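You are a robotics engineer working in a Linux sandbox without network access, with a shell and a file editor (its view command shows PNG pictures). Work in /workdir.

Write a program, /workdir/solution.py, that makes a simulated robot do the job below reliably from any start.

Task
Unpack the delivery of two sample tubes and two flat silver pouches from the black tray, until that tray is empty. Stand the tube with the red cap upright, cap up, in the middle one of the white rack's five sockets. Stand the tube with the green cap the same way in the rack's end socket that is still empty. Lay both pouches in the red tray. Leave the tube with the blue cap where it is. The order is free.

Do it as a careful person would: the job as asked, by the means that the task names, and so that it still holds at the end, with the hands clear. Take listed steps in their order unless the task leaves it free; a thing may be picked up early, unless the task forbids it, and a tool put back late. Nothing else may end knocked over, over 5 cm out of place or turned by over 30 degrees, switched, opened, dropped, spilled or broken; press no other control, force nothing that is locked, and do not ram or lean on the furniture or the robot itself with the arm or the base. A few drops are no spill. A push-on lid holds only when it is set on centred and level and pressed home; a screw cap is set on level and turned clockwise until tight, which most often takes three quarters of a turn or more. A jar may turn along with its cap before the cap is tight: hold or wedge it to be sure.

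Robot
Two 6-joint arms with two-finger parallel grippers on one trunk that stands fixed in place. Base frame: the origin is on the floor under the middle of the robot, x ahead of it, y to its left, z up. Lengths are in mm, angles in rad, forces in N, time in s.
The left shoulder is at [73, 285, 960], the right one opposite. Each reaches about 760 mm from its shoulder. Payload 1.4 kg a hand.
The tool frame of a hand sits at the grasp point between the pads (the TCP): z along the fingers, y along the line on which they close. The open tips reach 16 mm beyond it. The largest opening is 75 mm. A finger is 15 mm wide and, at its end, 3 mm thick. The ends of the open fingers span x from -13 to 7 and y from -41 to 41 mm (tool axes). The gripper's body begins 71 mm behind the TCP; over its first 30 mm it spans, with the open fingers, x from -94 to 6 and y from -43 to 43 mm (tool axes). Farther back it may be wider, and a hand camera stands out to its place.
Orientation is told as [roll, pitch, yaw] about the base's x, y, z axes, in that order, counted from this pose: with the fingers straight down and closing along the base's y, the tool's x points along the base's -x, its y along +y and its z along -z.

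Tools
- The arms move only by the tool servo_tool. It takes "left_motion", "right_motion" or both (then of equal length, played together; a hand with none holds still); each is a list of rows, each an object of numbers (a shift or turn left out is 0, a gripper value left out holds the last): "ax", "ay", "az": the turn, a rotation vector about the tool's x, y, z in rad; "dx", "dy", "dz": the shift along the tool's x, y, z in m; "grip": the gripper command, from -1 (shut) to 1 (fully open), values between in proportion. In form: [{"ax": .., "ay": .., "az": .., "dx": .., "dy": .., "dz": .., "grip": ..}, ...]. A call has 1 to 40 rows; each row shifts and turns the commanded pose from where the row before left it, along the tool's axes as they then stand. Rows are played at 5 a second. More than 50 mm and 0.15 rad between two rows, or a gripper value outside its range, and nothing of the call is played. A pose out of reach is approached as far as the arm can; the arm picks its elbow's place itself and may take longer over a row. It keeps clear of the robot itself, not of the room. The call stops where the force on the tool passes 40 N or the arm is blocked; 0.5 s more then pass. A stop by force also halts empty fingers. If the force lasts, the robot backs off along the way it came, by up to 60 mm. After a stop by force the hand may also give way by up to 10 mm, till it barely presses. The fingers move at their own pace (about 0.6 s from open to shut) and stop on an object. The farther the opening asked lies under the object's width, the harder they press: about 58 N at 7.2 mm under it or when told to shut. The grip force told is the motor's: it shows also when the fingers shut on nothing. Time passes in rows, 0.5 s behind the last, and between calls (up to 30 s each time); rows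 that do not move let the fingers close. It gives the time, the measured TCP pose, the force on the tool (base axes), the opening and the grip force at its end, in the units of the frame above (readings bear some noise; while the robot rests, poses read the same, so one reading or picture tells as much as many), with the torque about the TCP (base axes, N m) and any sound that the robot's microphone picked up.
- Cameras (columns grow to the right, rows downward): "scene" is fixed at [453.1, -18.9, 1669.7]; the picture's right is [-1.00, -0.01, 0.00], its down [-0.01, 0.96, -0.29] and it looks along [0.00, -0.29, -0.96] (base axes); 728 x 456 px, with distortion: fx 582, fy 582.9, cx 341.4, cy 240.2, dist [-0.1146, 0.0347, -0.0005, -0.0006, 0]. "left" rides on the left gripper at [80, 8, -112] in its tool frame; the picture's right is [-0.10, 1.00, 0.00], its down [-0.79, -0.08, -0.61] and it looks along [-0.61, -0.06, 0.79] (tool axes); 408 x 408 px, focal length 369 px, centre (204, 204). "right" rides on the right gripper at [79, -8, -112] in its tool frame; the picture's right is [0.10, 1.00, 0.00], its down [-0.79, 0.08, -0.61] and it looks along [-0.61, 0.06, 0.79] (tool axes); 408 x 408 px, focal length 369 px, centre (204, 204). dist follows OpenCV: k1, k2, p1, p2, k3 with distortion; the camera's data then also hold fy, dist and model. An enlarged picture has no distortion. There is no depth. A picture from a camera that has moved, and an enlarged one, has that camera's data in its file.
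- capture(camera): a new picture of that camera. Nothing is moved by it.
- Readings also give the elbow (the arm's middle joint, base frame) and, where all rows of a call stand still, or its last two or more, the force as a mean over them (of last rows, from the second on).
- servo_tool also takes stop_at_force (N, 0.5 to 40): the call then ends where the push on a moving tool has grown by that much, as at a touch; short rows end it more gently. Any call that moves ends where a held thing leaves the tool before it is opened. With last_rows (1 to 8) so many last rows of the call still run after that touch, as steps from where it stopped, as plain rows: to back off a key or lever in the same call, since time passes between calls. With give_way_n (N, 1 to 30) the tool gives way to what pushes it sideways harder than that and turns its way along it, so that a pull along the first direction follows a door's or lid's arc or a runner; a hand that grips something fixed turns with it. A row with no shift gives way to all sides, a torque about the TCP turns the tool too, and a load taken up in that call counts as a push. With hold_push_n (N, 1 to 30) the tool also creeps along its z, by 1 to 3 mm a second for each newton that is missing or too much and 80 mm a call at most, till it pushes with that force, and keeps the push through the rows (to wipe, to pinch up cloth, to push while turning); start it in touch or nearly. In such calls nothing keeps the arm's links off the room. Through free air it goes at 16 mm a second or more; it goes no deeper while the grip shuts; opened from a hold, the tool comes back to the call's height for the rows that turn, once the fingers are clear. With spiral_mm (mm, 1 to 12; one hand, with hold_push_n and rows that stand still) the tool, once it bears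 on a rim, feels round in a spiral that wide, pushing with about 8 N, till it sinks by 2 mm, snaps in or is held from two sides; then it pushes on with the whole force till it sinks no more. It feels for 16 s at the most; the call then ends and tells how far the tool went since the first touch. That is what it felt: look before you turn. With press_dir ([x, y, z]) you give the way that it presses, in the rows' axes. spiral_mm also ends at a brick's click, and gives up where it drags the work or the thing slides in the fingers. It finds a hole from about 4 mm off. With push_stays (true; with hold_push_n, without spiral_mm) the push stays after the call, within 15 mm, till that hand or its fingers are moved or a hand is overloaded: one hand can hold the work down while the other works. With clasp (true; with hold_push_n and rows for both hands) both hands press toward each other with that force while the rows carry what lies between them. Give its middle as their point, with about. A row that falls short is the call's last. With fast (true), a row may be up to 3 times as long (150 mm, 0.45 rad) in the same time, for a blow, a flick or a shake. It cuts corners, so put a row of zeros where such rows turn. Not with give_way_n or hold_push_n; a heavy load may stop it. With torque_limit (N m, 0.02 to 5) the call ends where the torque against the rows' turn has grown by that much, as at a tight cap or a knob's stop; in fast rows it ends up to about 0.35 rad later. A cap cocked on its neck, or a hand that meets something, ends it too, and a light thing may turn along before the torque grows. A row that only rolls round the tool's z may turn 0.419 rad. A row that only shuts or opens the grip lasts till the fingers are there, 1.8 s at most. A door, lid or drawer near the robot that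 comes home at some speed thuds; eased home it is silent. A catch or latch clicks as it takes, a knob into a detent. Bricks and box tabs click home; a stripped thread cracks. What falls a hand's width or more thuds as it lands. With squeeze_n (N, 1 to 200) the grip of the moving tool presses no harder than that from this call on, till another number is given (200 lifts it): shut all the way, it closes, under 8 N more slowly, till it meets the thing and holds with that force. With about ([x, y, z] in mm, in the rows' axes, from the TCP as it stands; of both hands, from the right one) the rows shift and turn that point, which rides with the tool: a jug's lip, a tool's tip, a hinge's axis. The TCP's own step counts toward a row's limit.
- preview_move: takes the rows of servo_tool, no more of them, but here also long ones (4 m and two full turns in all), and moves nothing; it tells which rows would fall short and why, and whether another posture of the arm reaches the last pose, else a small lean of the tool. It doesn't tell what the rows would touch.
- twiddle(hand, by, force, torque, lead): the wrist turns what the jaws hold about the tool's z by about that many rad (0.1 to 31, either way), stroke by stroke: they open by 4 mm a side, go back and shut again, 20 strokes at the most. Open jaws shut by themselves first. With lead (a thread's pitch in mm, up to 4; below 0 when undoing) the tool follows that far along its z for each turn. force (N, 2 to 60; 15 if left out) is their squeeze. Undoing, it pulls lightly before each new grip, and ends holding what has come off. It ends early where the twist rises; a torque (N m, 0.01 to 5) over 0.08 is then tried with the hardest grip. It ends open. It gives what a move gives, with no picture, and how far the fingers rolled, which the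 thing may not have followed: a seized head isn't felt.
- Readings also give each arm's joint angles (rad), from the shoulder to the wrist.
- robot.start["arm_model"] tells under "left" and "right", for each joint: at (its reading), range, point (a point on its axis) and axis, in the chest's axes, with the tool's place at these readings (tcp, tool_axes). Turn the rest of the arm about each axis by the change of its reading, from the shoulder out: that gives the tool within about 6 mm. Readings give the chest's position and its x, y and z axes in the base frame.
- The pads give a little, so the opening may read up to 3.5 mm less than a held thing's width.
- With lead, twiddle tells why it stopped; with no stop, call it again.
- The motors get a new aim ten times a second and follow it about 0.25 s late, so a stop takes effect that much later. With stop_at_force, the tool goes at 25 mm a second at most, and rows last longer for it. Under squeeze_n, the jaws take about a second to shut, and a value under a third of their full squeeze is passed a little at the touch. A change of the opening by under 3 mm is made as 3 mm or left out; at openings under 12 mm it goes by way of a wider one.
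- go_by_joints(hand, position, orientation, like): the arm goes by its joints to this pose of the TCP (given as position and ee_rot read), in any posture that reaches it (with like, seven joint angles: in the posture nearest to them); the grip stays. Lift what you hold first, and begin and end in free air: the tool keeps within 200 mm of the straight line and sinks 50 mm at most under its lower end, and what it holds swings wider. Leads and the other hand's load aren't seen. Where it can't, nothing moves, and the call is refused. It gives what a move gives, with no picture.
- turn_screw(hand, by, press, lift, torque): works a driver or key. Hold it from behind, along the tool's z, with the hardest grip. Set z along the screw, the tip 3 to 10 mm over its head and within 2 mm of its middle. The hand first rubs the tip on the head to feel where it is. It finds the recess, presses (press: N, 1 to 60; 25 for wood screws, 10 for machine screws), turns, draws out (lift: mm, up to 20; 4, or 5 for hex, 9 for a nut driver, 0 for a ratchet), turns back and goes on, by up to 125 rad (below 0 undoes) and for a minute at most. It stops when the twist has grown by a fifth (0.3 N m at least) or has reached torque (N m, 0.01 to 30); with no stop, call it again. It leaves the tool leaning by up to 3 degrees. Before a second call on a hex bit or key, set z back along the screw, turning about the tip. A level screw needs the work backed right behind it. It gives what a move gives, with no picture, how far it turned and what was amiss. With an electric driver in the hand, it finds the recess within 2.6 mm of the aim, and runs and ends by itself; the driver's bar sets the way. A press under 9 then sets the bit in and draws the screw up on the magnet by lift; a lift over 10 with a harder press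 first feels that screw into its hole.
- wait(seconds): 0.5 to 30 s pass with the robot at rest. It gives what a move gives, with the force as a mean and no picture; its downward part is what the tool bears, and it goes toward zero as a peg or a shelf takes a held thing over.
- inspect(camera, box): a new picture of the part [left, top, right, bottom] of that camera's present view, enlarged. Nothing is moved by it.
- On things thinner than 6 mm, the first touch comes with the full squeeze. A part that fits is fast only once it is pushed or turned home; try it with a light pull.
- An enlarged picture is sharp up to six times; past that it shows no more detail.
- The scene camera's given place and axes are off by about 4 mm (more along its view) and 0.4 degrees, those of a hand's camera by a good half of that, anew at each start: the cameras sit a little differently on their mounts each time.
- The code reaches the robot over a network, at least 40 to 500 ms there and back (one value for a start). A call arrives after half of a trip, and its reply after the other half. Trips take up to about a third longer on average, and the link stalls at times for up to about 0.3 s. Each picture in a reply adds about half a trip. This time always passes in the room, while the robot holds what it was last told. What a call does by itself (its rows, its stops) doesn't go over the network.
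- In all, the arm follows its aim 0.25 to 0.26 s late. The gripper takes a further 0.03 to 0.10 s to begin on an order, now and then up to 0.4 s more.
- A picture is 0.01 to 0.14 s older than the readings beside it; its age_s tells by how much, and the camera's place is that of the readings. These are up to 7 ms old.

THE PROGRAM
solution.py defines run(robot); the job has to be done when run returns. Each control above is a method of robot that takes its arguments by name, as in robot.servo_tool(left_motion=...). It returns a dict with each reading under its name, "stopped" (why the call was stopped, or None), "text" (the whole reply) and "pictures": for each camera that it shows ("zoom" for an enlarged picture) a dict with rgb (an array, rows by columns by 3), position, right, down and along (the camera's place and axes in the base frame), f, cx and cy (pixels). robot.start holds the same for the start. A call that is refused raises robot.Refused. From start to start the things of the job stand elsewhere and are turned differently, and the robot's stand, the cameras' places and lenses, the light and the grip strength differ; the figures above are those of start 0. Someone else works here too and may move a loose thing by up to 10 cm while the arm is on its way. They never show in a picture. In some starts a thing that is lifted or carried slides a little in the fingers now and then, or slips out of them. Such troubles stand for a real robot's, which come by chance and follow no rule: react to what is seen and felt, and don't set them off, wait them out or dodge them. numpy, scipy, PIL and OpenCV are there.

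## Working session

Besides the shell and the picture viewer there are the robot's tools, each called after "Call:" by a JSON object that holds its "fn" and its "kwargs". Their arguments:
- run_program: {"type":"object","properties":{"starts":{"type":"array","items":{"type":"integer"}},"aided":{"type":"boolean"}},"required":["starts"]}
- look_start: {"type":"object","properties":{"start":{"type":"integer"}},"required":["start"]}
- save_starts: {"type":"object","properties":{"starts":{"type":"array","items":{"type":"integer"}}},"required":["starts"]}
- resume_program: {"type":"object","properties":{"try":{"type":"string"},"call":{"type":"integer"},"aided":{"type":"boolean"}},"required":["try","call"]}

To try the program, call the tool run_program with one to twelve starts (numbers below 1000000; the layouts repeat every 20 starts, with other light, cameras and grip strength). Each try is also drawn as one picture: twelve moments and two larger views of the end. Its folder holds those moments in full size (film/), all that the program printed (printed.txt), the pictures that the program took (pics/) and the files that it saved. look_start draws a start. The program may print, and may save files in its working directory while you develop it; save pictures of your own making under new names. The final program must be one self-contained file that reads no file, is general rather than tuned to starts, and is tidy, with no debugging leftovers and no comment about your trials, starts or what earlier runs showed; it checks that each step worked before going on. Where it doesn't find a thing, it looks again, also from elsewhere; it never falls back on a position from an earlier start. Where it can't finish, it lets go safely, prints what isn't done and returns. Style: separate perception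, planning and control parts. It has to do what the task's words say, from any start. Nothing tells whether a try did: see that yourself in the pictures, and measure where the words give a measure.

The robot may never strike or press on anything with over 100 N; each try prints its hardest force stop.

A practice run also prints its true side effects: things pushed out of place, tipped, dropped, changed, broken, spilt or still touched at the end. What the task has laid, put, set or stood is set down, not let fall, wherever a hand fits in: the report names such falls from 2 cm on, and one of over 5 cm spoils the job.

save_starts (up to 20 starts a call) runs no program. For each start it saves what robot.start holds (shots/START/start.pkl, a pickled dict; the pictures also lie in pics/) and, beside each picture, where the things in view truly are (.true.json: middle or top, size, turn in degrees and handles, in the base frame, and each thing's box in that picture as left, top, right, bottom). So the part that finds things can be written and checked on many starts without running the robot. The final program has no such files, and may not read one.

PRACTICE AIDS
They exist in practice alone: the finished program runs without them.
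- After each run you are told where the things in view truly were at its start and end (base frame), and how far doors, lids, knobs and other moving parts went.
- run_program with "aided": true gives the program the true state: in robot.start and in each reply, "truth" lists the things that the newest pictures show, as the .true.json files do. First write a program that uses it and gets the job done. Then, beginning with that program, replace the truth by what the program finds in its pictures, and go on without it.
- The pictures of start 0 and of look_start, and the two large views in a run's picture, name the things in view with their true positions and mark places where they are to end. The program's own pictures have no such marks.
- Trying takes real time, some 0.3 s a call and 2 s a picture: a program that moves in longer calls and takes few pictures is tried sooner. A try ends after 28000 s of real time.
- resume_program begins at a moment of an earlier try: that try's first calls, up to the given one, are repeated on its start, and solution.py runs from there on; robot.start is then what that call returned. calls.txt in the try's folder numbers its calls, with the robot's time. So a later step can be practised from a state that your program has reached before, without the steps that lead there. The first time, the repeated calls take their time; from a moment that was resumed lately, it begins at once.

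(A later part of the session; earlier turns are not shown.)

View /tmp/m.png

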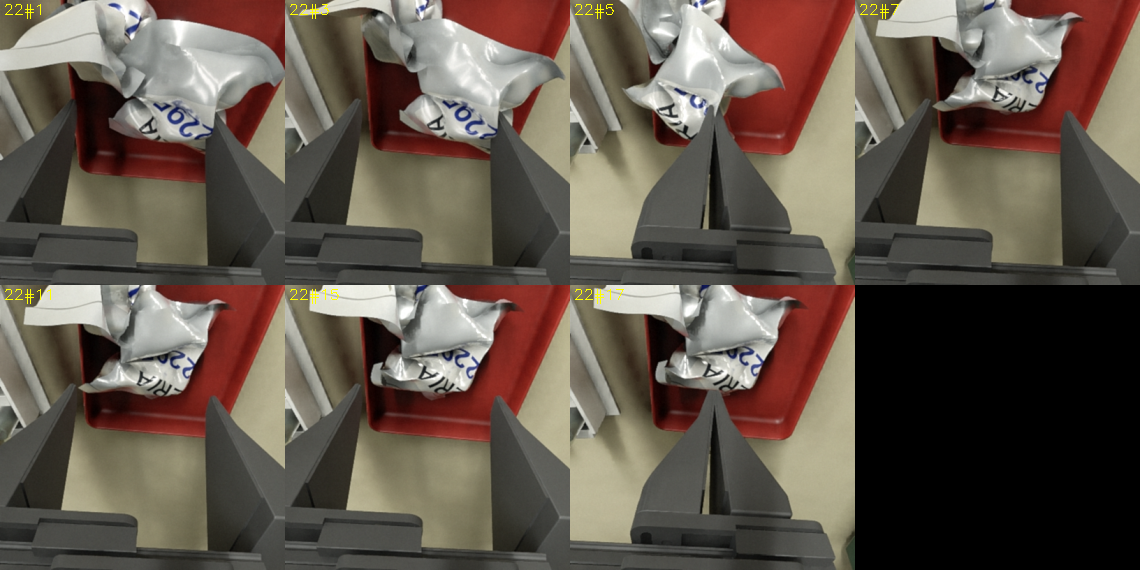

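```bash
cd /workdir; ls; wc -l src/*; cat dev/build.sh; cat src/0_head.py src/1_vision.py
```

```text
__pycache__
dev
pics
runs
shots
sim
solution.py
src
src_old
start0
  104 src/0_head.py
  435 src/1_vision.py
  249 src/2_things.py
  120 src/2z_lookout.py
  271 src/3_plan.py
  107 src/4_control.py
  372 src/5_job.py
 1658 total
#!/bin/bash
# build.sh [extra files]: development build with logging
cd /workdir; cat src/*.py "$@" dev/debug.py > solution.py; python3 -m py_compile solution.py; date
"""Unpack two sample tubes and two pouches from the black tray.

Parts: geometry, perception (pictures -> places of things and of the hand),
planning (places -> hand poses), control (hand poses -> robot calls), the job.
Lengths are in mm, angles in rad.
"""
from dataclasses import dataclass, field

import cv2
import numpy as np

# ----------------------------------------------------------------------------
# Geometry
# ----------------------------------------------------------------------------

UP = np.array([0.0, 0.0, 1.0])
FINGERS_DOWN = np.diag([-1.0, 1.0, -1.0])
DEG = np.pi / 180


def turn(vector):
    return cv2.Rodrigues(np.asarray(vector, float))[0]


def turn_vector(matrix):
    return cv2.Rodrigues(np.ascontiguousarray(matrix))[0].ravel()


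def unit(vector):
    return vector / (np.linalg.norm(vector, axis=-1, keepdims=True) + 1e-12)


def wrap(angle, period=2 * np.pi):
    return (angle + period / 2) % period - period / 2


def bearing(vector):
    return float(np.arctan2(vector[1], vector[0]))


def level(angle):
    """The level unit vector with this bearing."""
    return np.array([np.cos(angle), np.sin(angle), 0.0])


def apart(a, b):
    """Distance between two points as seen from above."""
    return float(np.hypot(a[0] - b[0], a[1] - b[1]))


def lean(axis):
    """Angle between an axis and the vertical."""
    return float(np.arccos(np.clip(axis[2], -1, 1)))


def swing(a, b):
    """The shortest turn that takes unit vector a to unit vector b."""
    normal = np.cross(a, b)
    return turn(unit(normal) * np.arctan2(np.linalg.norm(normal), a @ b))


@dataclass(frozen=True, eq=False)
class Pose:
    p: np.ndarray
    R: np.ndarray = field(default_factory=lambda: np.eye(3))

    @staticmethod
    def flat(x, y, z, yaw=0.0):
        return Pose(np.array([x, y, z], float), turn(UP * yaw))

    @property
    def yaw(self):
        return bearing(self.R[:, 0])

    @property
    def axis(self):
        return self.R[:, 2]

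    def __mul__(self, other):
        return Pose(self.p + self.R @ other.p, self.R @ other.R)

    def inverse(self):
        return Pose(-self.R.T @ self.p, self.R.T)

    def outer(self, points):
        return np.asarray(points, float) @ self.R.T + self.p

    def inner(self, points):
        return (np.asarray(points, float) - self.p) @ self.R

    def shifted(self, shift):
        return Pose(self.p + shift, self.R)

    def at_height(self, z):
        return Pose(np.array([self.p[0], self.p[1], z]), self.R)

    def toward(self, other, share):
        return Pose(self.p + share * (other.p - self.p),
                    self.R @ turn(share * turn_vector(self.R.T @ other.R)))

    def angle_to(self, other):
        return float(np.linalg.norm(turn_vector(self.R.T @ other.R)))


# ----------------------------------------------------------------------------
# Perception: pictures, shapes and fitting
# ----------------------------------------------------------------------------

class View:
    """A picture with its lens, the pose of its camera and a mask of usable pixels."""

    def __init__(self, picture):
        self.rgb = cv2.GaussianBlur(np.asarray(picture["rgb"], np.float32), (0, 0), 0.8)
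        axes = np.array([picture["right"], picture["down"], picture["along"]], float).T
        u, _, vt = np.linalg.svd(axes)
        self.pose = Pose(np.array(picture["position"], float), u @ vt)
        self.focal = np.array([picture["f"], picture.get("fy", picture["f"])], float)
        self.centre = np.array([picture["cx"], picture["cy"]], float)
        self.dist = np.array(picture.get("dist", np.zeros(5)), float)
        self.usable = np.ones(self.rgb.shape[:2], np.uint8)
        self._channels = {}

    def pixels(self, local):
        """Pixels of points given in the camera's frame; far outside for unseen ones."""
        depth = np.maximum(local[..., 2], 1.0)
        x, y = local[..., 0] / depth, local[..., 1] / depth
        r2 = x * x + y * y
        if self.dist.any():
            k1, k2, p1, p2, k3 = self.dist
            gain = np.where(r2 < 1.5, 1 + r2 * (k1 + r2 * (k2 + r2 * k3)), 1.0)
            x, y = (x * gain + 2 * p1 * x * y + p2 * (r2 + 2 * x * x),
                    y * gain + 2 * p2 * x * y + p1 * (r2 + 2 * y * y))
        return np.clip(np.stack([x, y], -1) * self.focal + self.centre, -9000, 9000)

    def project(self, points):
        return self.pixels(self.pose.inner(points))

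    def ray(self, pixel):
        seen = ((np.asarray(pixel, float) - self.centre) / self.focal).reshape(1, 1, 2)
        x, y = cv2.undistortPoints(seen, np.eye(3), self.dist).ravel()
        return self.pose.R @ unit(np.array([x, y, 1.0]))

    def on_level(self, pixel, z):
        ray = self.ray(pixel)
        return self.pose.p + ray * (z - self.pose.p[2]) / min(ray[2], -1e-3)

    @staticmethod
    def sample(image, pixels):
        at = np.asarray(pixels, np.float32) - 0.5
        return cv2.remap(image, at[..., 0], at[..., 1], cv2.INTER_LINEAR,
                         borderMode=cv2.BORDER_REPLICATE)

    def sees(self, pixels, border=2):
        height, width = self.usable.shape
        u, v = pixels[..., 0], pixels[..., 1]
        inside = (u > border) & (u < width - border) & (v > border) & (v < height - border)
        return inside & (self.usable[np.clip(v, 0, height - 1).astype(int),
                                     np.clip(u, 0, width - 1).astype(int)] > 0)

    def silhouette(self, points, margin=0):
        """Mask of the convex hull of these points."""
        mask = np.zeros_like(self.usable)
        local = self.pose.inner(points)
        local = local[local[:, 2] > 15]
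        if len(local) >= 3:
            hull = cv2.convexHull(self.pixels(local).astype(np.int32))
            cv2.fillConvexPoly(mask, hull, 1)
            if margin:
                cv2.polylines(mask, [hull], True, 1, 2 * margin)
        return mask > 0

    def channel(self, name):
        """An image that is high on things of that kind and steps down at their edges."""
        if name not in self._channels:
            r, g, b = cv2.split(self.rgb)
            self._channels[name] = {
                "dark": lambda: (b - r - g) / 100,
                "white": lambda: b / 100,
                "red": lambda: (r - 1.3 * g) / 70,
                "green": lambda: (g - 1.2 * r) / 60,
                "blue": lambda: (b - 1.2 * r) / 80,
            }[name]()
        return self._channels[name]

    def learn_channel(self, name, colour):
        """Add a channel that is high where the picture has this colour."""
        self._channels[name] = -np.minimum(np.linalg.norm(self.rgb - colour, axis=2), 110) / 90

    def coloured(self, name):
        """Mask of the strongly red, green or blue pixels."""
        r, g, b = cv2.split(self.rgb + 4)
        if name == "red":
            return (r > 2.1 * g) & (r > 2.0 * b) & (r > 55)
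        if name == "green":
            return (g > 1.35 * r) & (g > 1.1 * b) & (g > 45)
        return (b > 2.2 * r) & (b > 1.3 * g) & (g > 1.35 * r) & (b > 55)


def block(low, high):
    return np.array([[x, y, z] for x in (low[0], high[0]) for y in (low[1], high[1])
                     for z in (low[2], high[2])], float)


def rounded_outline(half_x, half_y, radius, spacing):
    """Points and outward normals round a rectangle with rounded corners."""
    points, normals = [], []
    for side, (out, along) in enumerate([(half_x, half_y), (half_y, half_x)] * 2):
        frame = turn(UP * side * np.pi / 2)
        straight = along - radius
        for s in np.linspace(-straight, straight, int(2 * straight / spacing) + 1):
            points.append(frame @ [out, s, 0])
            normals.append(frame[:, 0])
        for angle in (22 * DEG, 45 * DEG, 68 * DEG):
            points.append(frame @ ([out - radius, straight, 0] + radius * level(angle)))
            normals.append(frame @ level(angle))
    return np.array(points), np.array(normals)


def inset(x, y, half_x, half_y):
    """How far inside a rectangle these points lie (below 0 outside)."""
    return np.minimum(half_x - np.abs(x), half_y - np.abs(y))


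class Tray:
    """An open tray; its origin is under its middle."""
    FLOOR = 4.0

    def __init__(self, half_x, half_y, height, corner, foot_inset, foot_z, channel):
        self.half = np.array([half_x, half_y])
        self.height, self.channel = height, channel
        self.radius = float(np.hypot(half_x, half_y))
        rim, self.normals = rounded_outline(half_x, half_y, corner, 6)
        self.rings = np.stack([rim + UP * height, rim - self.normals * foot_inset + UP * foot_z])
        self.hull = self.rings.reshape(-1, 3)

    def edges(self, eye):
        """Points of the outline as seen from eye, outward directions and tangents."""
        rays = self.rings - eye
        outermost = ((rays * self.normals).sum(-1) / np.maximum(-rays[..., 2], 1)).argmax(0)
        points = self.rings[outermost, np.arange(len(self.normals))]
        return points, self.normals, np.cross(UP, self.normals)

    def pattern(self, x, y):
        depth = inset(x, y, *self.half)
        return (depth > 0) & (depth < 7), (depth < -2) & (depth > -9)

    def distance(self, points):
        """Distance of points from the walls."""
        x, y, z = points.T
        return np.hypot(np.maximum(np.abs(inset(x, y, *self.half) - 2.5) - 2.5, 0),
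                        np.maximum(z - self.height, 0))


class Rack:
    """Five square sockets in a row along x; its origin is under its middle."""
    channel = "white"
    height, FLOOR, PITCH, radius = 40.0, 5.0, 40.0, 118.0
    half = np.array([107.0, 30.0])
    BOXES = ([((-107, -30, 0), (107, 30, 5)), ((-100, 14, 5), (100, 18, 40)),
              ((-100, -18, 5), (100, -14, 40))]
             + [((c - 6, -14, 5), (c + 6, 14, 40)) for c in range(-100, 101, 40)])
    hull = np.vstack([block((-107, -30, 0), (107, 30, 5)), block((-106, -18, 5), (106, 18, 40))])

    def __init__(self):
        lines = []
        for s in (1, -1):
            lines += [((-98, 18 * s, 40), (98, 18 * s, 40), (0, s, 0), 4),
                      ((106 * s, -12, 40), (106 * s, 12, 40), (s, 0, 0), 2),
                      ((-105, 30 * s, 5), (105, 30 * s, 5), (0, s, 0), 6)]
            for c in range(-80, 81, 40):
                lines += [((c - 12, 14 * s, 40), (c + 12, 14 * s, 40), (0, -s, 0), 4),
                          ((c + 14 * s, -12, 40), (c + 14 * s, 12, 40), (-s, 0, 0), 3)]
        samples = []
        for a, b, normal, spacing in lines:
            a, b = np.array(a, float), np.array(b, float)
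            count = int(np.linalg.norm(b - a) / spacing)
            samples += [(a + (b - a) * (i + 0.5) / count, normal, unit(b - a)) for i in range(count)]
        self.points, self.normals, self.tangents = (np.array(c, float) for c in zip(*samples))

    def edges(self, eye):
        points = self.points.copy()
        points[(points[:, 2] < 6) & (((eye - points) * self.normals).sum(1) > 0), 2] = 0
        start = points + 0.3 * self.normals
        rays = eye - start + 1e-9
        clear = np.ones(len(points), bool)
        for low, high in self.BOXES:
            near, far = (low - start) / rays, (high - start) / rays
            enter, leave = np.minimum(near, far).max(1), np.maximum(near, far).min(1)
            clear &= ~((leave > enter) & (enter > 1e-3))
        return points[clear], self.normals[clear], self.tangents[clear]

    def pattern(self, x, y):
        depth = inset(x, y, 106, 18)
        hole = (inset(wrap(x, self.PITCH), y, 14, 14) > 0) & (np.abs(x) < 100)
        return (depth > 0) & ~hole, hole | ((depth < 0) & (depth > -10) & (np.abs(y) < 18))

    def distance(self, points):
        return np.min([np.linalg.norm(np.maximum(np.abs(points) - corner, 0), axis=1)
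                       for corner in ((107, 30, 5), (106, 18, 40))], axis=0)


class Cylinder:
    """A cylinder round z."""

    def __init__(self, radius, low, high, channel, ends=(True, True), sides=True):
        self.radius, self.low, self.high = radius, low, high
        self.channel, self.ends, self.sides = channel, ends, sides
        self.normals = np.array([level(a) for a in np.arange(0, 360, 9) * DEG])
        self.hull = np.vstack([self.normals * radius + UP * z for z in (low, high)])

    def edges(self, eye):
        points, outward, tangents = ([np.zeros((0, 3))] for _ in range(3))
        facing = self.normals @ eye > self.radius
        for z, sign, wanted in zip((self.low, self.high), (-1, 1), self.ends):
            normals = self.normals[facing != ((eye[2] - z) * sign > 0)]
            if wanted:
                points.append(normals * self.radius + UP * z)
                outward.append(normals + UP * sign)
                tangents.append(np.cross(UP, normals))
        distance = np.hypot(eye[0], eye[1])
        if self.sides and distance > self.radius:
            heights = np.arange(self.low + 1.5, self.high - 1, 2.0)[:, None]
            for sign in (-1, 1):
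                normal = level(bearing(eye) + sign * np.arccos(self.radius / distance))
                points.append(normal * self.radius + UP * heights)
                outward.append(np.tile(normal, (len(heights), 1)))
                tangents.append(np.tile(UP, (len(heights), 1)))
        return np.vstack(points), np.vstack(outward), np.vstack(tangents)


BLACK_TRAY = Tray(139.5, 149.5, 28.3, 12.0, 1.5, 4.0, "dark")
RED_TRAY = Tray(90.5, 70.5, 28.5, 14.0, 3.0, 1.5, "red")
FIXTURES = {"black tray": BLACK_TRAY, "red tray": RED_TRAY, "rack": Rack()}
RACK = FIXTURES["rack"]
SOCKET_DEPTH = RACK.height - RACK.FLOOR

# A tube's origin is the middle of its foot.
TUBE_LENGTH, CAP_HEIGHT, CAP_RADIUS = 85.0, 13.0, 11.6
CAP_MIDDLE = TUBE_LENGTH - CAP_HEIGHT / 2
CAPS = {colour: Cylinder(CAP_RADIUS, TUBE_LENGTH - CAP_HEIGHT, TUBE_LENGTH, colour)
        for colour in ("red", "green", "blue")}
FILLING_SIDES = Cylinder(8.55, 3.3, 48.0, "filling", ends=(False, False))
FILLING_END = Cylinder(8.55, 3.3, 48.0, "filling", ends=(True, False), sides=False)
TUBE = Cylinder(CAP_RADIUS, 0.0, TUBE_LENGTH, None)
POUCH_HALF, POUCH_THICKNESS, POUCH_COUNT = np.array([69.0, 47.0]), 12.0, 2
POUCH_AREA = 4 * POUCH_HALF.prod()


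@dataclass
class Edges:
    """Where the outline of one shape was found in a picture."""
    points: np.ndarray
    normals: np.ndarray
    found: np.ndarray
    weights: np.ndarray

    def misses(self, view, local):
        return ((view.pixels(local.outer(self.points)) - self.found) * self.normals).sum(1)


def find_edges(view, shape, local, reach, free=None):
    """Seek a shape's outline within reach pixels; local is its pose in the camera's frame."""
    points, outward, tangents = shape.edges(local.inner(np.zeros(3)))
    pixels = view.pixels(local.outer(points))
    keep = view.sees(pixels, 3) & (local.outer(points)[:, 2] > 20)
    if free is not None:
        keep[keep] = free[pixels[keep, 1].astype(int), pixels[keep, 0].astype(int)]
    points, outward, tangents, pixels = points[keep], outward[keep], tangents[keep], pixels[keep]
    if not len(points):
        return Edges(points, pixels, pixels, np.zeros(0))
    along = unit(view.pixels(local.outer(points + 0.5 * tangents)) - pixels)
    normals = np.stack([-along[:, 1], along[:, 0]], 1)
    outside = view.pixels(local.outer(points + 0.5 * outward)) - pixels
    normals *= np.sign((outside * normals).sum(1))[:, None]
    steps = np.arange(-reach - 1.5, reach + 1.6, 0.5)
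    lines = pixels[:, None] + normals[:, None] * steps[:, None]
    image = view.channel(shape.channel)
    profile = sum(view.sample(image, lines + along[:, None] * s) for s in (-1.5, 0, 1.5)) / 3
    drop, steps = profile[:, :-4] - profile[:, 4:], steps[2:-2]
    merit = np.minimum(drop, 0.3 + 0.05 * drop) * np.exp(-0.5 * (steps / reach) ** 2)
    rows, best = np.arange(len(points)), merit[:, 1:-1].argmax(1) + 1
    for _ in range(3):
        here = drop[rows, best]
        best = np.clip(best + (drop[rows, best + 1] > here) - (drop[rows, best - 1] > here),
                       1, len(steps) - 2)
    before, peak, after = drop[rows, best - 1], drop[rows, best], drop[rows, best + 1]
    fine = 0.5 * (before - after) / np.minimum(before - 2 * peak + after, -1e-6)
    offsets = steps[best] + 0.5 * np.clip(fine, -1, 1)
    return Edges(points, normals, pixels + normals * offsets[:, None],
                 np.clip((peak - 0.04) / 0.1, 0, 1))


@dataclass
class Fit:
    x: np.ndarray
    covariance: np.ndarray
    matched: np.ndarray
    sought: np.ndarray

    @property
    def shares(self):
        return self.matched / np.maximum(self.sought, 1)


def fit_shapes(view, shapes, place, mean, covariance, reaches, guess=None, free=None):
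    """Fit parameters x, under a Gaussian prior, so that the shapes' outlines lie on edges.

    place(x) gives each shape's pose in the camera's frame.
    """
    x = np.array(mean if guess is None else guess, float)
    prior = np.linalg.inv(covariance)
    nudges = np.sqrt(np.diag(covariance)) * 1e-3
    free = free or [None] * len(shapes)
    for reach in reaches:
        edges = [find_edges(view, shape, local, reach, mask)
                 for shape, local, mask in zip(shapes, place(x), free)]

        def misses(at):
            return [e.misses(view, local) for e, local in zip(edges, place(at))]

        strength = np.concatenate([e.weights for e in edges])
        here = np.concatenate(misses(x))
        slope = np.stack([(np.concatenate(misses(x + step)) - here) / step.sum()
                          for step in np.diag(nudges)], 1)
        change = np.zeros_like(x)
        for _ in range(5):
            weights = 0.5 * strength / (1 + ((here + slope @ change) / (reach / 3)) ** 2) ** 2
            information = (slope.T * weights) @ slope + prior
            change = -np.linalg.solve(information, (slope.T * weights) @ here + prior @ (x - mean))
        x = x + change
    matched = [(e.weights * (np.abs(m) < 1.5)).sum() for e, m in zip(edges, misses(x))]
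    return Fit(x, np.linalg.inv(information), np.array(matched),
               np.array([len(e.weights) for e in edges]))


def spread(*deviations):
    return np.diag(np.square(np.array(deviations, float)))


class Plan:
    """A view redrawn as seen from above, true to scale on one level."""

    def __init__(self, view, z, region, step):
        (x0, y0), (x1, y1) = region
        self.view, self.z, self.step = view, z, step
        self.x, self.y = np.meshgrid(np.arange(x0, x1, step), np.arange(y0, y1, step))
        self.points = np.stack([self.x, self.y, np.full_like(self.x, z)], -1)
        self.pixels = view.project(self.points)
        self.seen = view.sees(self.pixels)

    def redraw(self, image):
        return self.view.sample(np.asarray(image, np.float32), self.pixels)

    def usual(self, values):
        return float(np.median(values[self.seen]))

    def best_match(self, evidence, pattern, radius, angles):
        """Score and pose of the pattern that has most evidence inside and least around it."""
        count = int(radius / self.step) + 1
        x, y = np.meshgrid(*[np.arange(-count, count + 1) * self.step] * 2)
        evidence = np.where(self.seen, evidence, 0).astype(np.float32)
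        best = (-np.inf, None)
        for angle in angles:
            c, s = np.cos(angle), np.sin(angle)
            inside, around = pattern(c * x + s * y, c * y - s * x)
            kernel = (inside / inside.sum() - around / around.sum()).astype(np.float32)
            scores = cv2.filter2D(evidence, -1, kernel, borderType=cv2.BORDER_CONSTANT)
            at = np.unravel_index(scores.argmax(), scores.shape)
            if scores[at] > best[0]:
                best = (float(scores[at]), Pose.flat(self.x[at], self.y[at], self.z, angle))
        return best


def around(point, radius):
    return (point[0] - radius, point[1] - radius), (point[0] + radius, point[1] + radius)


def search_fixture(view, shape, bench, region, angles=None):
    """Score and rough pose of a tray or the rack."""
    plan = Plan(view, bench + shape.height, region, 2.0 if shape is RACK else 3.5)
    if not plan.seen.any():
        return 0.0, None
    red, green, blue = cv2.split(np.log(plan.redraw(view.rgb) + 8))
    light, cold = green - plan.usual(green), blue - green - plan.usual(blue - green)
    if shape is RED_TRAY:
        evidence = np.clip(2 * (red - green - 0.4), -0.5, 0.5)
    elif shape is RACK:
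        evidence = np.clip(light + np.minimum(2 * cold, 0.3), -0.5, 0.6)
    else:
        evidence = np.clip(np.minimum(-light - 0.3, 5 * (cold - 0.07)), -0.4, 0.4)
    if angles is None:
        angles = np.arange(-90, 90, 3) * DEG
    score, pose = plan.best_match(evidence, shape.pattern, shape.radius + 20, angles)
    return score, pose.at_height(bench)


def refine_fixture(view, shape, pose, reaches=(8, 5, 3, 3), free=None, rise=0.01):
    """A fixture's pose fitted to its edges, and the fit."""
    to_camera = view.pose.inverse()
    fit = fit_shapes(view, [shape], lambda x: [to_camera * Pose.flat(*x)],
                     np.r_[pose.p, pose.yaw], spread(8, 8, rise, 4 * DEG), reaches, free=[free])
    return Pose.flat(*fit.x), fit


def find_bench(view, region, heights):
    """The height of the bench, from the size at which a tray shows."""
    angles = np.arange(-90, 90, 4.5) * DEG
    for shape in (RED_TRAY, BLACK_TRAY):
        found = [search_fixture(view, shape, z, region, angles) for z in heights]
        found = sorted((f for f in found if f[1]), key=lambda f: -f[0])[:3]
        fits = [refine_fixture(view, shape, pose, (8, 5, 3, 3), rise=40) for _, pose in found]
        fits = [(fit.matched[0], pose.p[2]) for pose, fit in fits if fit.shares[0] > 0.7]
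        if fits:
            return max(fits)[1]
    return None


def refine_bench(view, fixtures):
    """The bench's height and the fixtures' poses, fitted together."""
    names, to_camera = list(fixtures), view.pose.inverse()

    def poses(x):
        return [Pose.flat(a, b, x[0], yaw) for a, b, yaw in x[1:].reshape(-1, 3)]

    mean = np.concatenate([[fixtures[names[0]].p[2]]]
                          + [np.r_[fixtures[n].p[:2], fixtures[n].yaw] for n in names])
    fit = fit_shapes(view, [FIXTURES[n] for n in names], lambda x: [to_camera * p for p in poses(x)],
                     mean, spread(15, *[8, 8, 2 * DEG] * len(names)), (4, 3, 3))
    return float(fit.x[0]), dict(zip(names, poses(fit.x)))


def find_fixture(view, shape, bench, region, free=None):
    _, pose = search_fixture(view, shape, bench, region)
    if pose is None:
        return None
    pose, fit = refine_fixture(view, shape, pose, (5, 3, 3) if shape is RACK else (8, 5, 3, 3), free)
    return pose if fit.shares[0] > 0.4 and fit.matched[0] > 30 else None
```

```bash
cd /workdir; cat src/2_things.py
```

```text
# ----------------------------------------------------------------------------
# Perception: tubes, pouches and the hand's true pose
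# ----------------------------------------------------------------------------

def cap_blobs(view, colour, z, hidden=None):
    """Places on level z of the patches that may be a cap of this colour, likeliest first."""
    mask = view.coloured(colour) & (view.usable > 0)
    if hidden is not None:
        mask &= ~hidden
    mask = cv2.morphologyEx(mask.astype(np.uint8), cv2.MORPH_OPEN, np.ones((3, 3), np.uint8))
    _, _, stats, centres = cv2.connectedComponentsWithStats(mask)
    blobs = []
    for (_, _, width, height, area), centre in zip(stats[1:], centres[1:] + 0.5):
        point = view.on_level(centre, z)
        size = 2 * CAP_RADIUS * view.focal[0] / view.pose.inner(point)[2]
        fullness = area / (np.pi / 4 * size ** 2)
        if 0.25 < fullness < 2.6 and max(width, height) < 2.2 * size and area > 0.4 * width * height:
            blobs.append((abs(np.log(fullness)), point))
    return [point for _, point in sorted(blobs, key=lambda b: b[0])]


def fit_standing_tube(view, colour, foot, rise=1.0):
    """The pose of a tube that stands near foot, and the share of its cap's outline that fits."""
    to_camera = view.pose.inverse()
    size = CAP_RADIUS * view.focal[0] / view.pose.inner(foot + UP * CAP_MIDDLE)[2]
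    fit = fit_shapes(view, [CAPS[colour]], lambda x: [to_camera * Pose(x)], foot,
                     spread(10, 10, rise), (max(4, int(size / 2)), 4, 3, 3))
    return Pose(fit.x), (fit.shares[0] if fit.sought[0] > 20 else 0.0)


def learn_filling(view, tube):
    axis = tube.outer([[0, 0, z] for z in range(12, 42, 2)])
    pixels = view.project(axis)
    seen = view.sees(pixels)
    pixels = pixels[seen] if seen.any() else pixels
    view.learn_channel("filling", np.median(view.sample(view.rgb, pixels[None])[0], axis=0))


def fit_held_tube(view, colour, tool, held, fresh=False):
    """The pose in the hand of a tube last known at held; None if its cap isn't there.

    The filling shows the tube's direction sharply only against a plain ground, as just after
    the grip. Later the cap's slide is followed, and the direction changes on a large swing only.
    """
    to_camera = view.pose.inverse() * tool
    cap = held.outer(UP * CAP_MIDDLE)
    across = np.cross([0, 1, 0], held.axis)

    def in_hand(x):
        turned = turn(x[3] * across + [0, x[4], 0]) @ held.R
        middle = cap + x[0] * across + [0, x[1], 0] + x[2] * held.axis
        return Pose(middle - turned @ UP * CAP_MIDDLE, turned)

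    def attempt(shapes, covariance, reaches, guess):
        learn_filling(view, tool * in_hand(guess))
        return fit_shapes(view, shapes, lambda x: [to_camera * in_hand(x)] * len(shapes),
                          np.zeros(5), covariance, reaches, guess)

    whole, stiff = [CAPS[colour], FILLING_SIDES, FILLING_END], (0.03 * DEG, 0.03 * DEG)
    slide = (2.0, 3.0, 2.0) if fresh else (0.5, 0.5, 4.0)
    slid = [attempt(whole[:1], spread(*slide, *stiff), reaches, np.zeros(5))
            for reaches in ((5, 3, 3), (24, 16, 10, 5, 3))]
    if max(fit.shares[0] for fit in slid) < 0.7:
        slide = (6.0, 3.0, 8.0)
        slid += [attempt(whole[:1], spread(*slide, *stiff), (24, 16, 10, 5, 3), -np.eye(5)[2] * drop)
                 for drop in (0, 7, 14)]
    slid = max(slid, key=lambda fit: fit.matched[0])
    note("slid", shares=slid.shares, x=slid.x[:3])
    if slid.shares[0] < 0.4:
        return None
    same = attempt(whole, spread(*slide, *stiff), (3,), slid.x)
    if not fresh and same.shares[0] > 0.75 and same.shares[2] > 0.5:
        return in_hand(slid.x)
    swung = max((attempt(whole, spread(*slide, 2 * DEG, 10 * DEG), (8, 5, 3, 3),
                         slid.x + [0, 0, 0, 0, pitch * DEG])
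                 for pitch in (0, -5, 5, -10, 10, -16, 16, -24, 24)),
                key=lambda fit: fit.shares.sum() - 0.5 * abs(fit.x[4]))
    note("swung", same=same.shares, best=swung.shares, x=swung.x[:3], r=swung.x[3:] / DEG)
    if fresh:
        believed = swung.shares[2] > max(0.6, same.shares[2] - 0.1)
    else:
        believed = abs(swung.x[4]) > 6 * DEG and swung.shares.sum() > same.shares.sum() + 0.5
    return in_hand(swung.x if believed else slid.x)


def silver(view):
    """Evidence, from -1 to 1, that a pixel shows foil or label."""
    red, green, blue = cv2.split(np.log(view.rgb + 8))
    bright = max(np.percentile(green[view.usable > 0], 90), np.log(150))
    grey = np.minimum(blue - red + 0.14, blue - green + 0.11)
    evidence = np.clip(np.minimum(4 * (green - bright + 0.7), 20 * grey), -1, 1)
    evidence[(blue - red > 0.5) & (blue - green > 0.45)] = 1
    return evidence


def silver_plan(view, z, region, hidden):
    """A plan of the region, and the evidence for foil on it."""
    plan = Plan(view, z, region, 2.5)
    plan.seen &= plan.redraw(hidden) < 0.5
    evidence = np.where(plan.seen, plan.redraw(silver(view)), -1).astype(np.float32)
    evidence = cv2.morphologyEx(evidence, cv2.MORPH_CLOSE, np.ones((5, 5), np.uint8))
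    return plan, cv2.morphologyEx(evidence, cv2.MORPH_OPEN, np.ones((5, 5), np.uint8))


@dataclass
class Pouch:
    """Its pose has x along its length; size is the share of a flat pouch's area that shows."""
    pose: Pose
    size: float


def pouch_pattern(x, y):
    depth = inset(x, y, *POUCH_HALF)
    return (depth > 0), (depth < -1) & (depth > -12)


def find_pouches(view, z, region, hidden):
    """The pouches, flat or folded, that lie on level z, likeliest first."""
    plan, evidence = silver_plan(view, z, region, hidden)
    pouches = []
    while len(pouches) < POUCH_COUNT and (evidence > 0).sum() * plan.step ** 2 > 0.2 * POUCH_AREA:
        _, pose = plan.best_match(evidence, pouch_pattern, 100, np.arange(-90, 90, 3) * DEG)
        local = pose.inner(plan.points)
        near = inset(local[..., 0], local[..., 1], *POUCH_HALF) > -4
        points = plan.points[near & (evidence > 0)]
        size = len(points) * plan.step ** 2 / POUCH_AREA
        if size < 0.2:
            break
        if size < 0.8 and plan.seen[near].mean() > 0.85:
            length = np.linalg.eigh(np.cov(points[:, :2].T))[1][:, 1]
            pose = Pose.flat(*points.mean(0), bearing(length))
        pouches.append(Pouch(pose, size))
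        evidence[near] = -0.3
    return pouches


def tray_load(view, tray, hidden):
    """Spots of the foil in the red tray and of what reaches out from it, in the tray's frame."""
    plan, evidence = silver_plan(view, tray.p[2] + 22, around(tray.p, 220), hidden)
    local = tray.inner(plan.points)
    _, patches = cv2.connectedComponents((evidence > 0).astype(np.uint8))
    inside = inset(local[..., 0], local[..., 1], *RED_TRAY.half) > 12
    return local[np.isin(patches, patches[inside & (evidence > 0)])]


def mask_own_fingers(view, opening):
    """Strike the gripper out of a hand camera's picture."""
    w, scale = opening, view.usable.shape[1] / 408
    parts = [[(218 - 1.32 * w, 138 - 0.09 * w), (216 - 1.38 * w, 320), (80 - 2.2 * w, 320),
              (100 - 2.0 * w, 268 - 0.2 * w), (168 - 1.41 * w, 200 - 0.3 * w),
              (203 - 1.32 * w, 135 - 0.09 * w)],
             [(204 + 1.3 * w, 138 + 0.1 * w), (198 + 1.25 * w, 190), (196 + 1.3 * w, 380),
              (340 + 2.0 * w, 380), (322 + 1.5 * w, 285), (250 + 1.4 * w, 198 + 0.05 * w),
              (219 + 1.32 * w, 137 + 0.12 * w)],
             [(0, 305), (330 - 1.5 * w, 318), (335 - 1.5 * w, 358), (408, 365), (408, 408), (0, 408)]]
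    for part in parts:
        cv2.fillPoly(view.usable, [(np.array(part) * scale).astype(np.int32)], 0)


class HandError:
    """How the hand's true pose differs from its reading.

    x holds a shift in the base frame, and a shift and a turn in the tool's frame.
    """

    def __init__(self):
        self.x = np.zeros(9)
        self.covariance = spread(6, 6, 8, 4, 4, 4, *[3 * DEG] * 3)
        self.seen_at = None

    def true(self, read, x=None):
        x = self.x if x is None else x
        return (read * Pose(x[3:6], turn(x[6:9]))).shifted(x[:3])

    def read(self, true):
        return true.shifted(-self.x[:3]) * Pose(self.x[3:6], turn(self.x[6:9])).inverse()

    def loosened(self, read):
        """The covariance after the arm has gone on to this pose."""
        if self.seen_at is None:
            return self.covariance
        way = min(np.linalg.norm(read.p - self.seen_at.p), 300)
        angle = min(read.angle_to(self.seen_at), 1.5)
        shift, rotation = 0.4 + 0.008 * way + 2 * angle, (0.1 + 0.001 * way + 0.8 * angle) * DEG
        return self.covariance + spread(*[shift] * 3, 0.1, 0.1, 0.1, *[rotation] * 3)

    def update(self, view, read, mount, fixtures, free):
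        """Learn from the fixtures' edges in a hand picture.

        Gives each fixture's refitted pose, the share of its visible outline that fits, and
        the count of outline points in view.
        """
        names = list(fixtures)
        covariance = np.zeros((9 + 3 * len(names),) * 2)
        covariance[:9, :9] = self.loosened(read)
        covariance[9:, 9:] = spread(*[1.0, 1.0, 0.3 * DEG] * len(names))
        mean = np.r_[self.x, np.zeros(3 * len(names))]

        def poses(x):
            return [Pose.flat(*(fixtures[n].p + [dx, dy, 0]), fixtures[n].yaw + dyaw)
                    for n, (dx, dy, dyaw) in zip(names, x[9:].reshape(-1, 3))]

        def place(x):
            to_camera = (self.true(read, x) * mount).inverse()
            return [to_camera * pose for pose in poses(x)]

        def attempt(guess, reaches):
            return fit_shapes(view, [FIXTURES[n] for n in names], place, mean, covariance,
                              reaches, guess, [free[n] for n in names])

        def merit(fit):
            return fit.matched.sum() - 0.4 * fit.sought.sum()

        if self.seen_at is None:
            guesses = self.rough_guesses(view, names, place, mean)
        else:
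            guesses = [mean + np.eye(len(mean))[i] * s for i in range(3) for s in (-4, 4)]
        fits = [attempt(mean, (5, 3, 3)), attempt(mean, (12, 8, 5, 3, 3))]
        if self.seen_at is None or max(f.matched.sum() / max(f.sought.sum(), 1) for f in fits) < 0.7:
            fits += [attempt(guess, (10, 6, 4, 3, 3)) for guess in guesses]
        fit = max(fits, key=merit)
        good = fit.matched.sum() > max(25, 0.5 * fit.sought.sum())
        if good:
            self.x, self.covariance, self.seen_at = fit.x[:9], fit.covariance[:9, :9], read
        return good, {n: found for n, found in zip(names, zip(poses(fit.x), fit.shares, fit.sought))}

    @staticmethod
    def rough_guesses(view, names, place, mean):
        """The errors, out of a coarse grid, under which the fixtures' outlines fit best."""
        blurred = [cv2.GaussianBlur(view.channel(FIXTURES[n].channel), (0, 0), 5) for n in names]
        outlines = [FIXTURES[n].edges(local.inner(np.zeros(3))) for n, local in zip(names, place(mean))]
        scored = []
        angles = np.arange(-6, 6.1, 2) * DEG
        for roll in angles:
            for pitch in np.arange(-9, 9.1, 1.5) * DEG:
                for yaw in angles:
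                    x = mean.copy()
                    x[6:9] = roll, pitch, yaw
                    score = 0.0
                    for image, local, (points, normals, _) in zip(blurred, place(x), outlines):
                        pixels = view.pixels(local.outer([points - 3 * normals, points + 3 * normals]))
                        inner, outer = view.sample(image, pixels)
                        score += np.clip(inner - outer, -0.3, 0.3)[view.sees(pixels).all(0)].sum()
                    scored.append((score, x))
        guesses = [x for _, x in sorted(scored, key=lambda s: -s[0])[:6]]
        sideways = [np.eye(len(mean))[i] * s for i in (0, 1) for s in (-10, 10)]
        return guesses + [x + shift for x in [mean] + guesses[:2] for shift in sideways]
```

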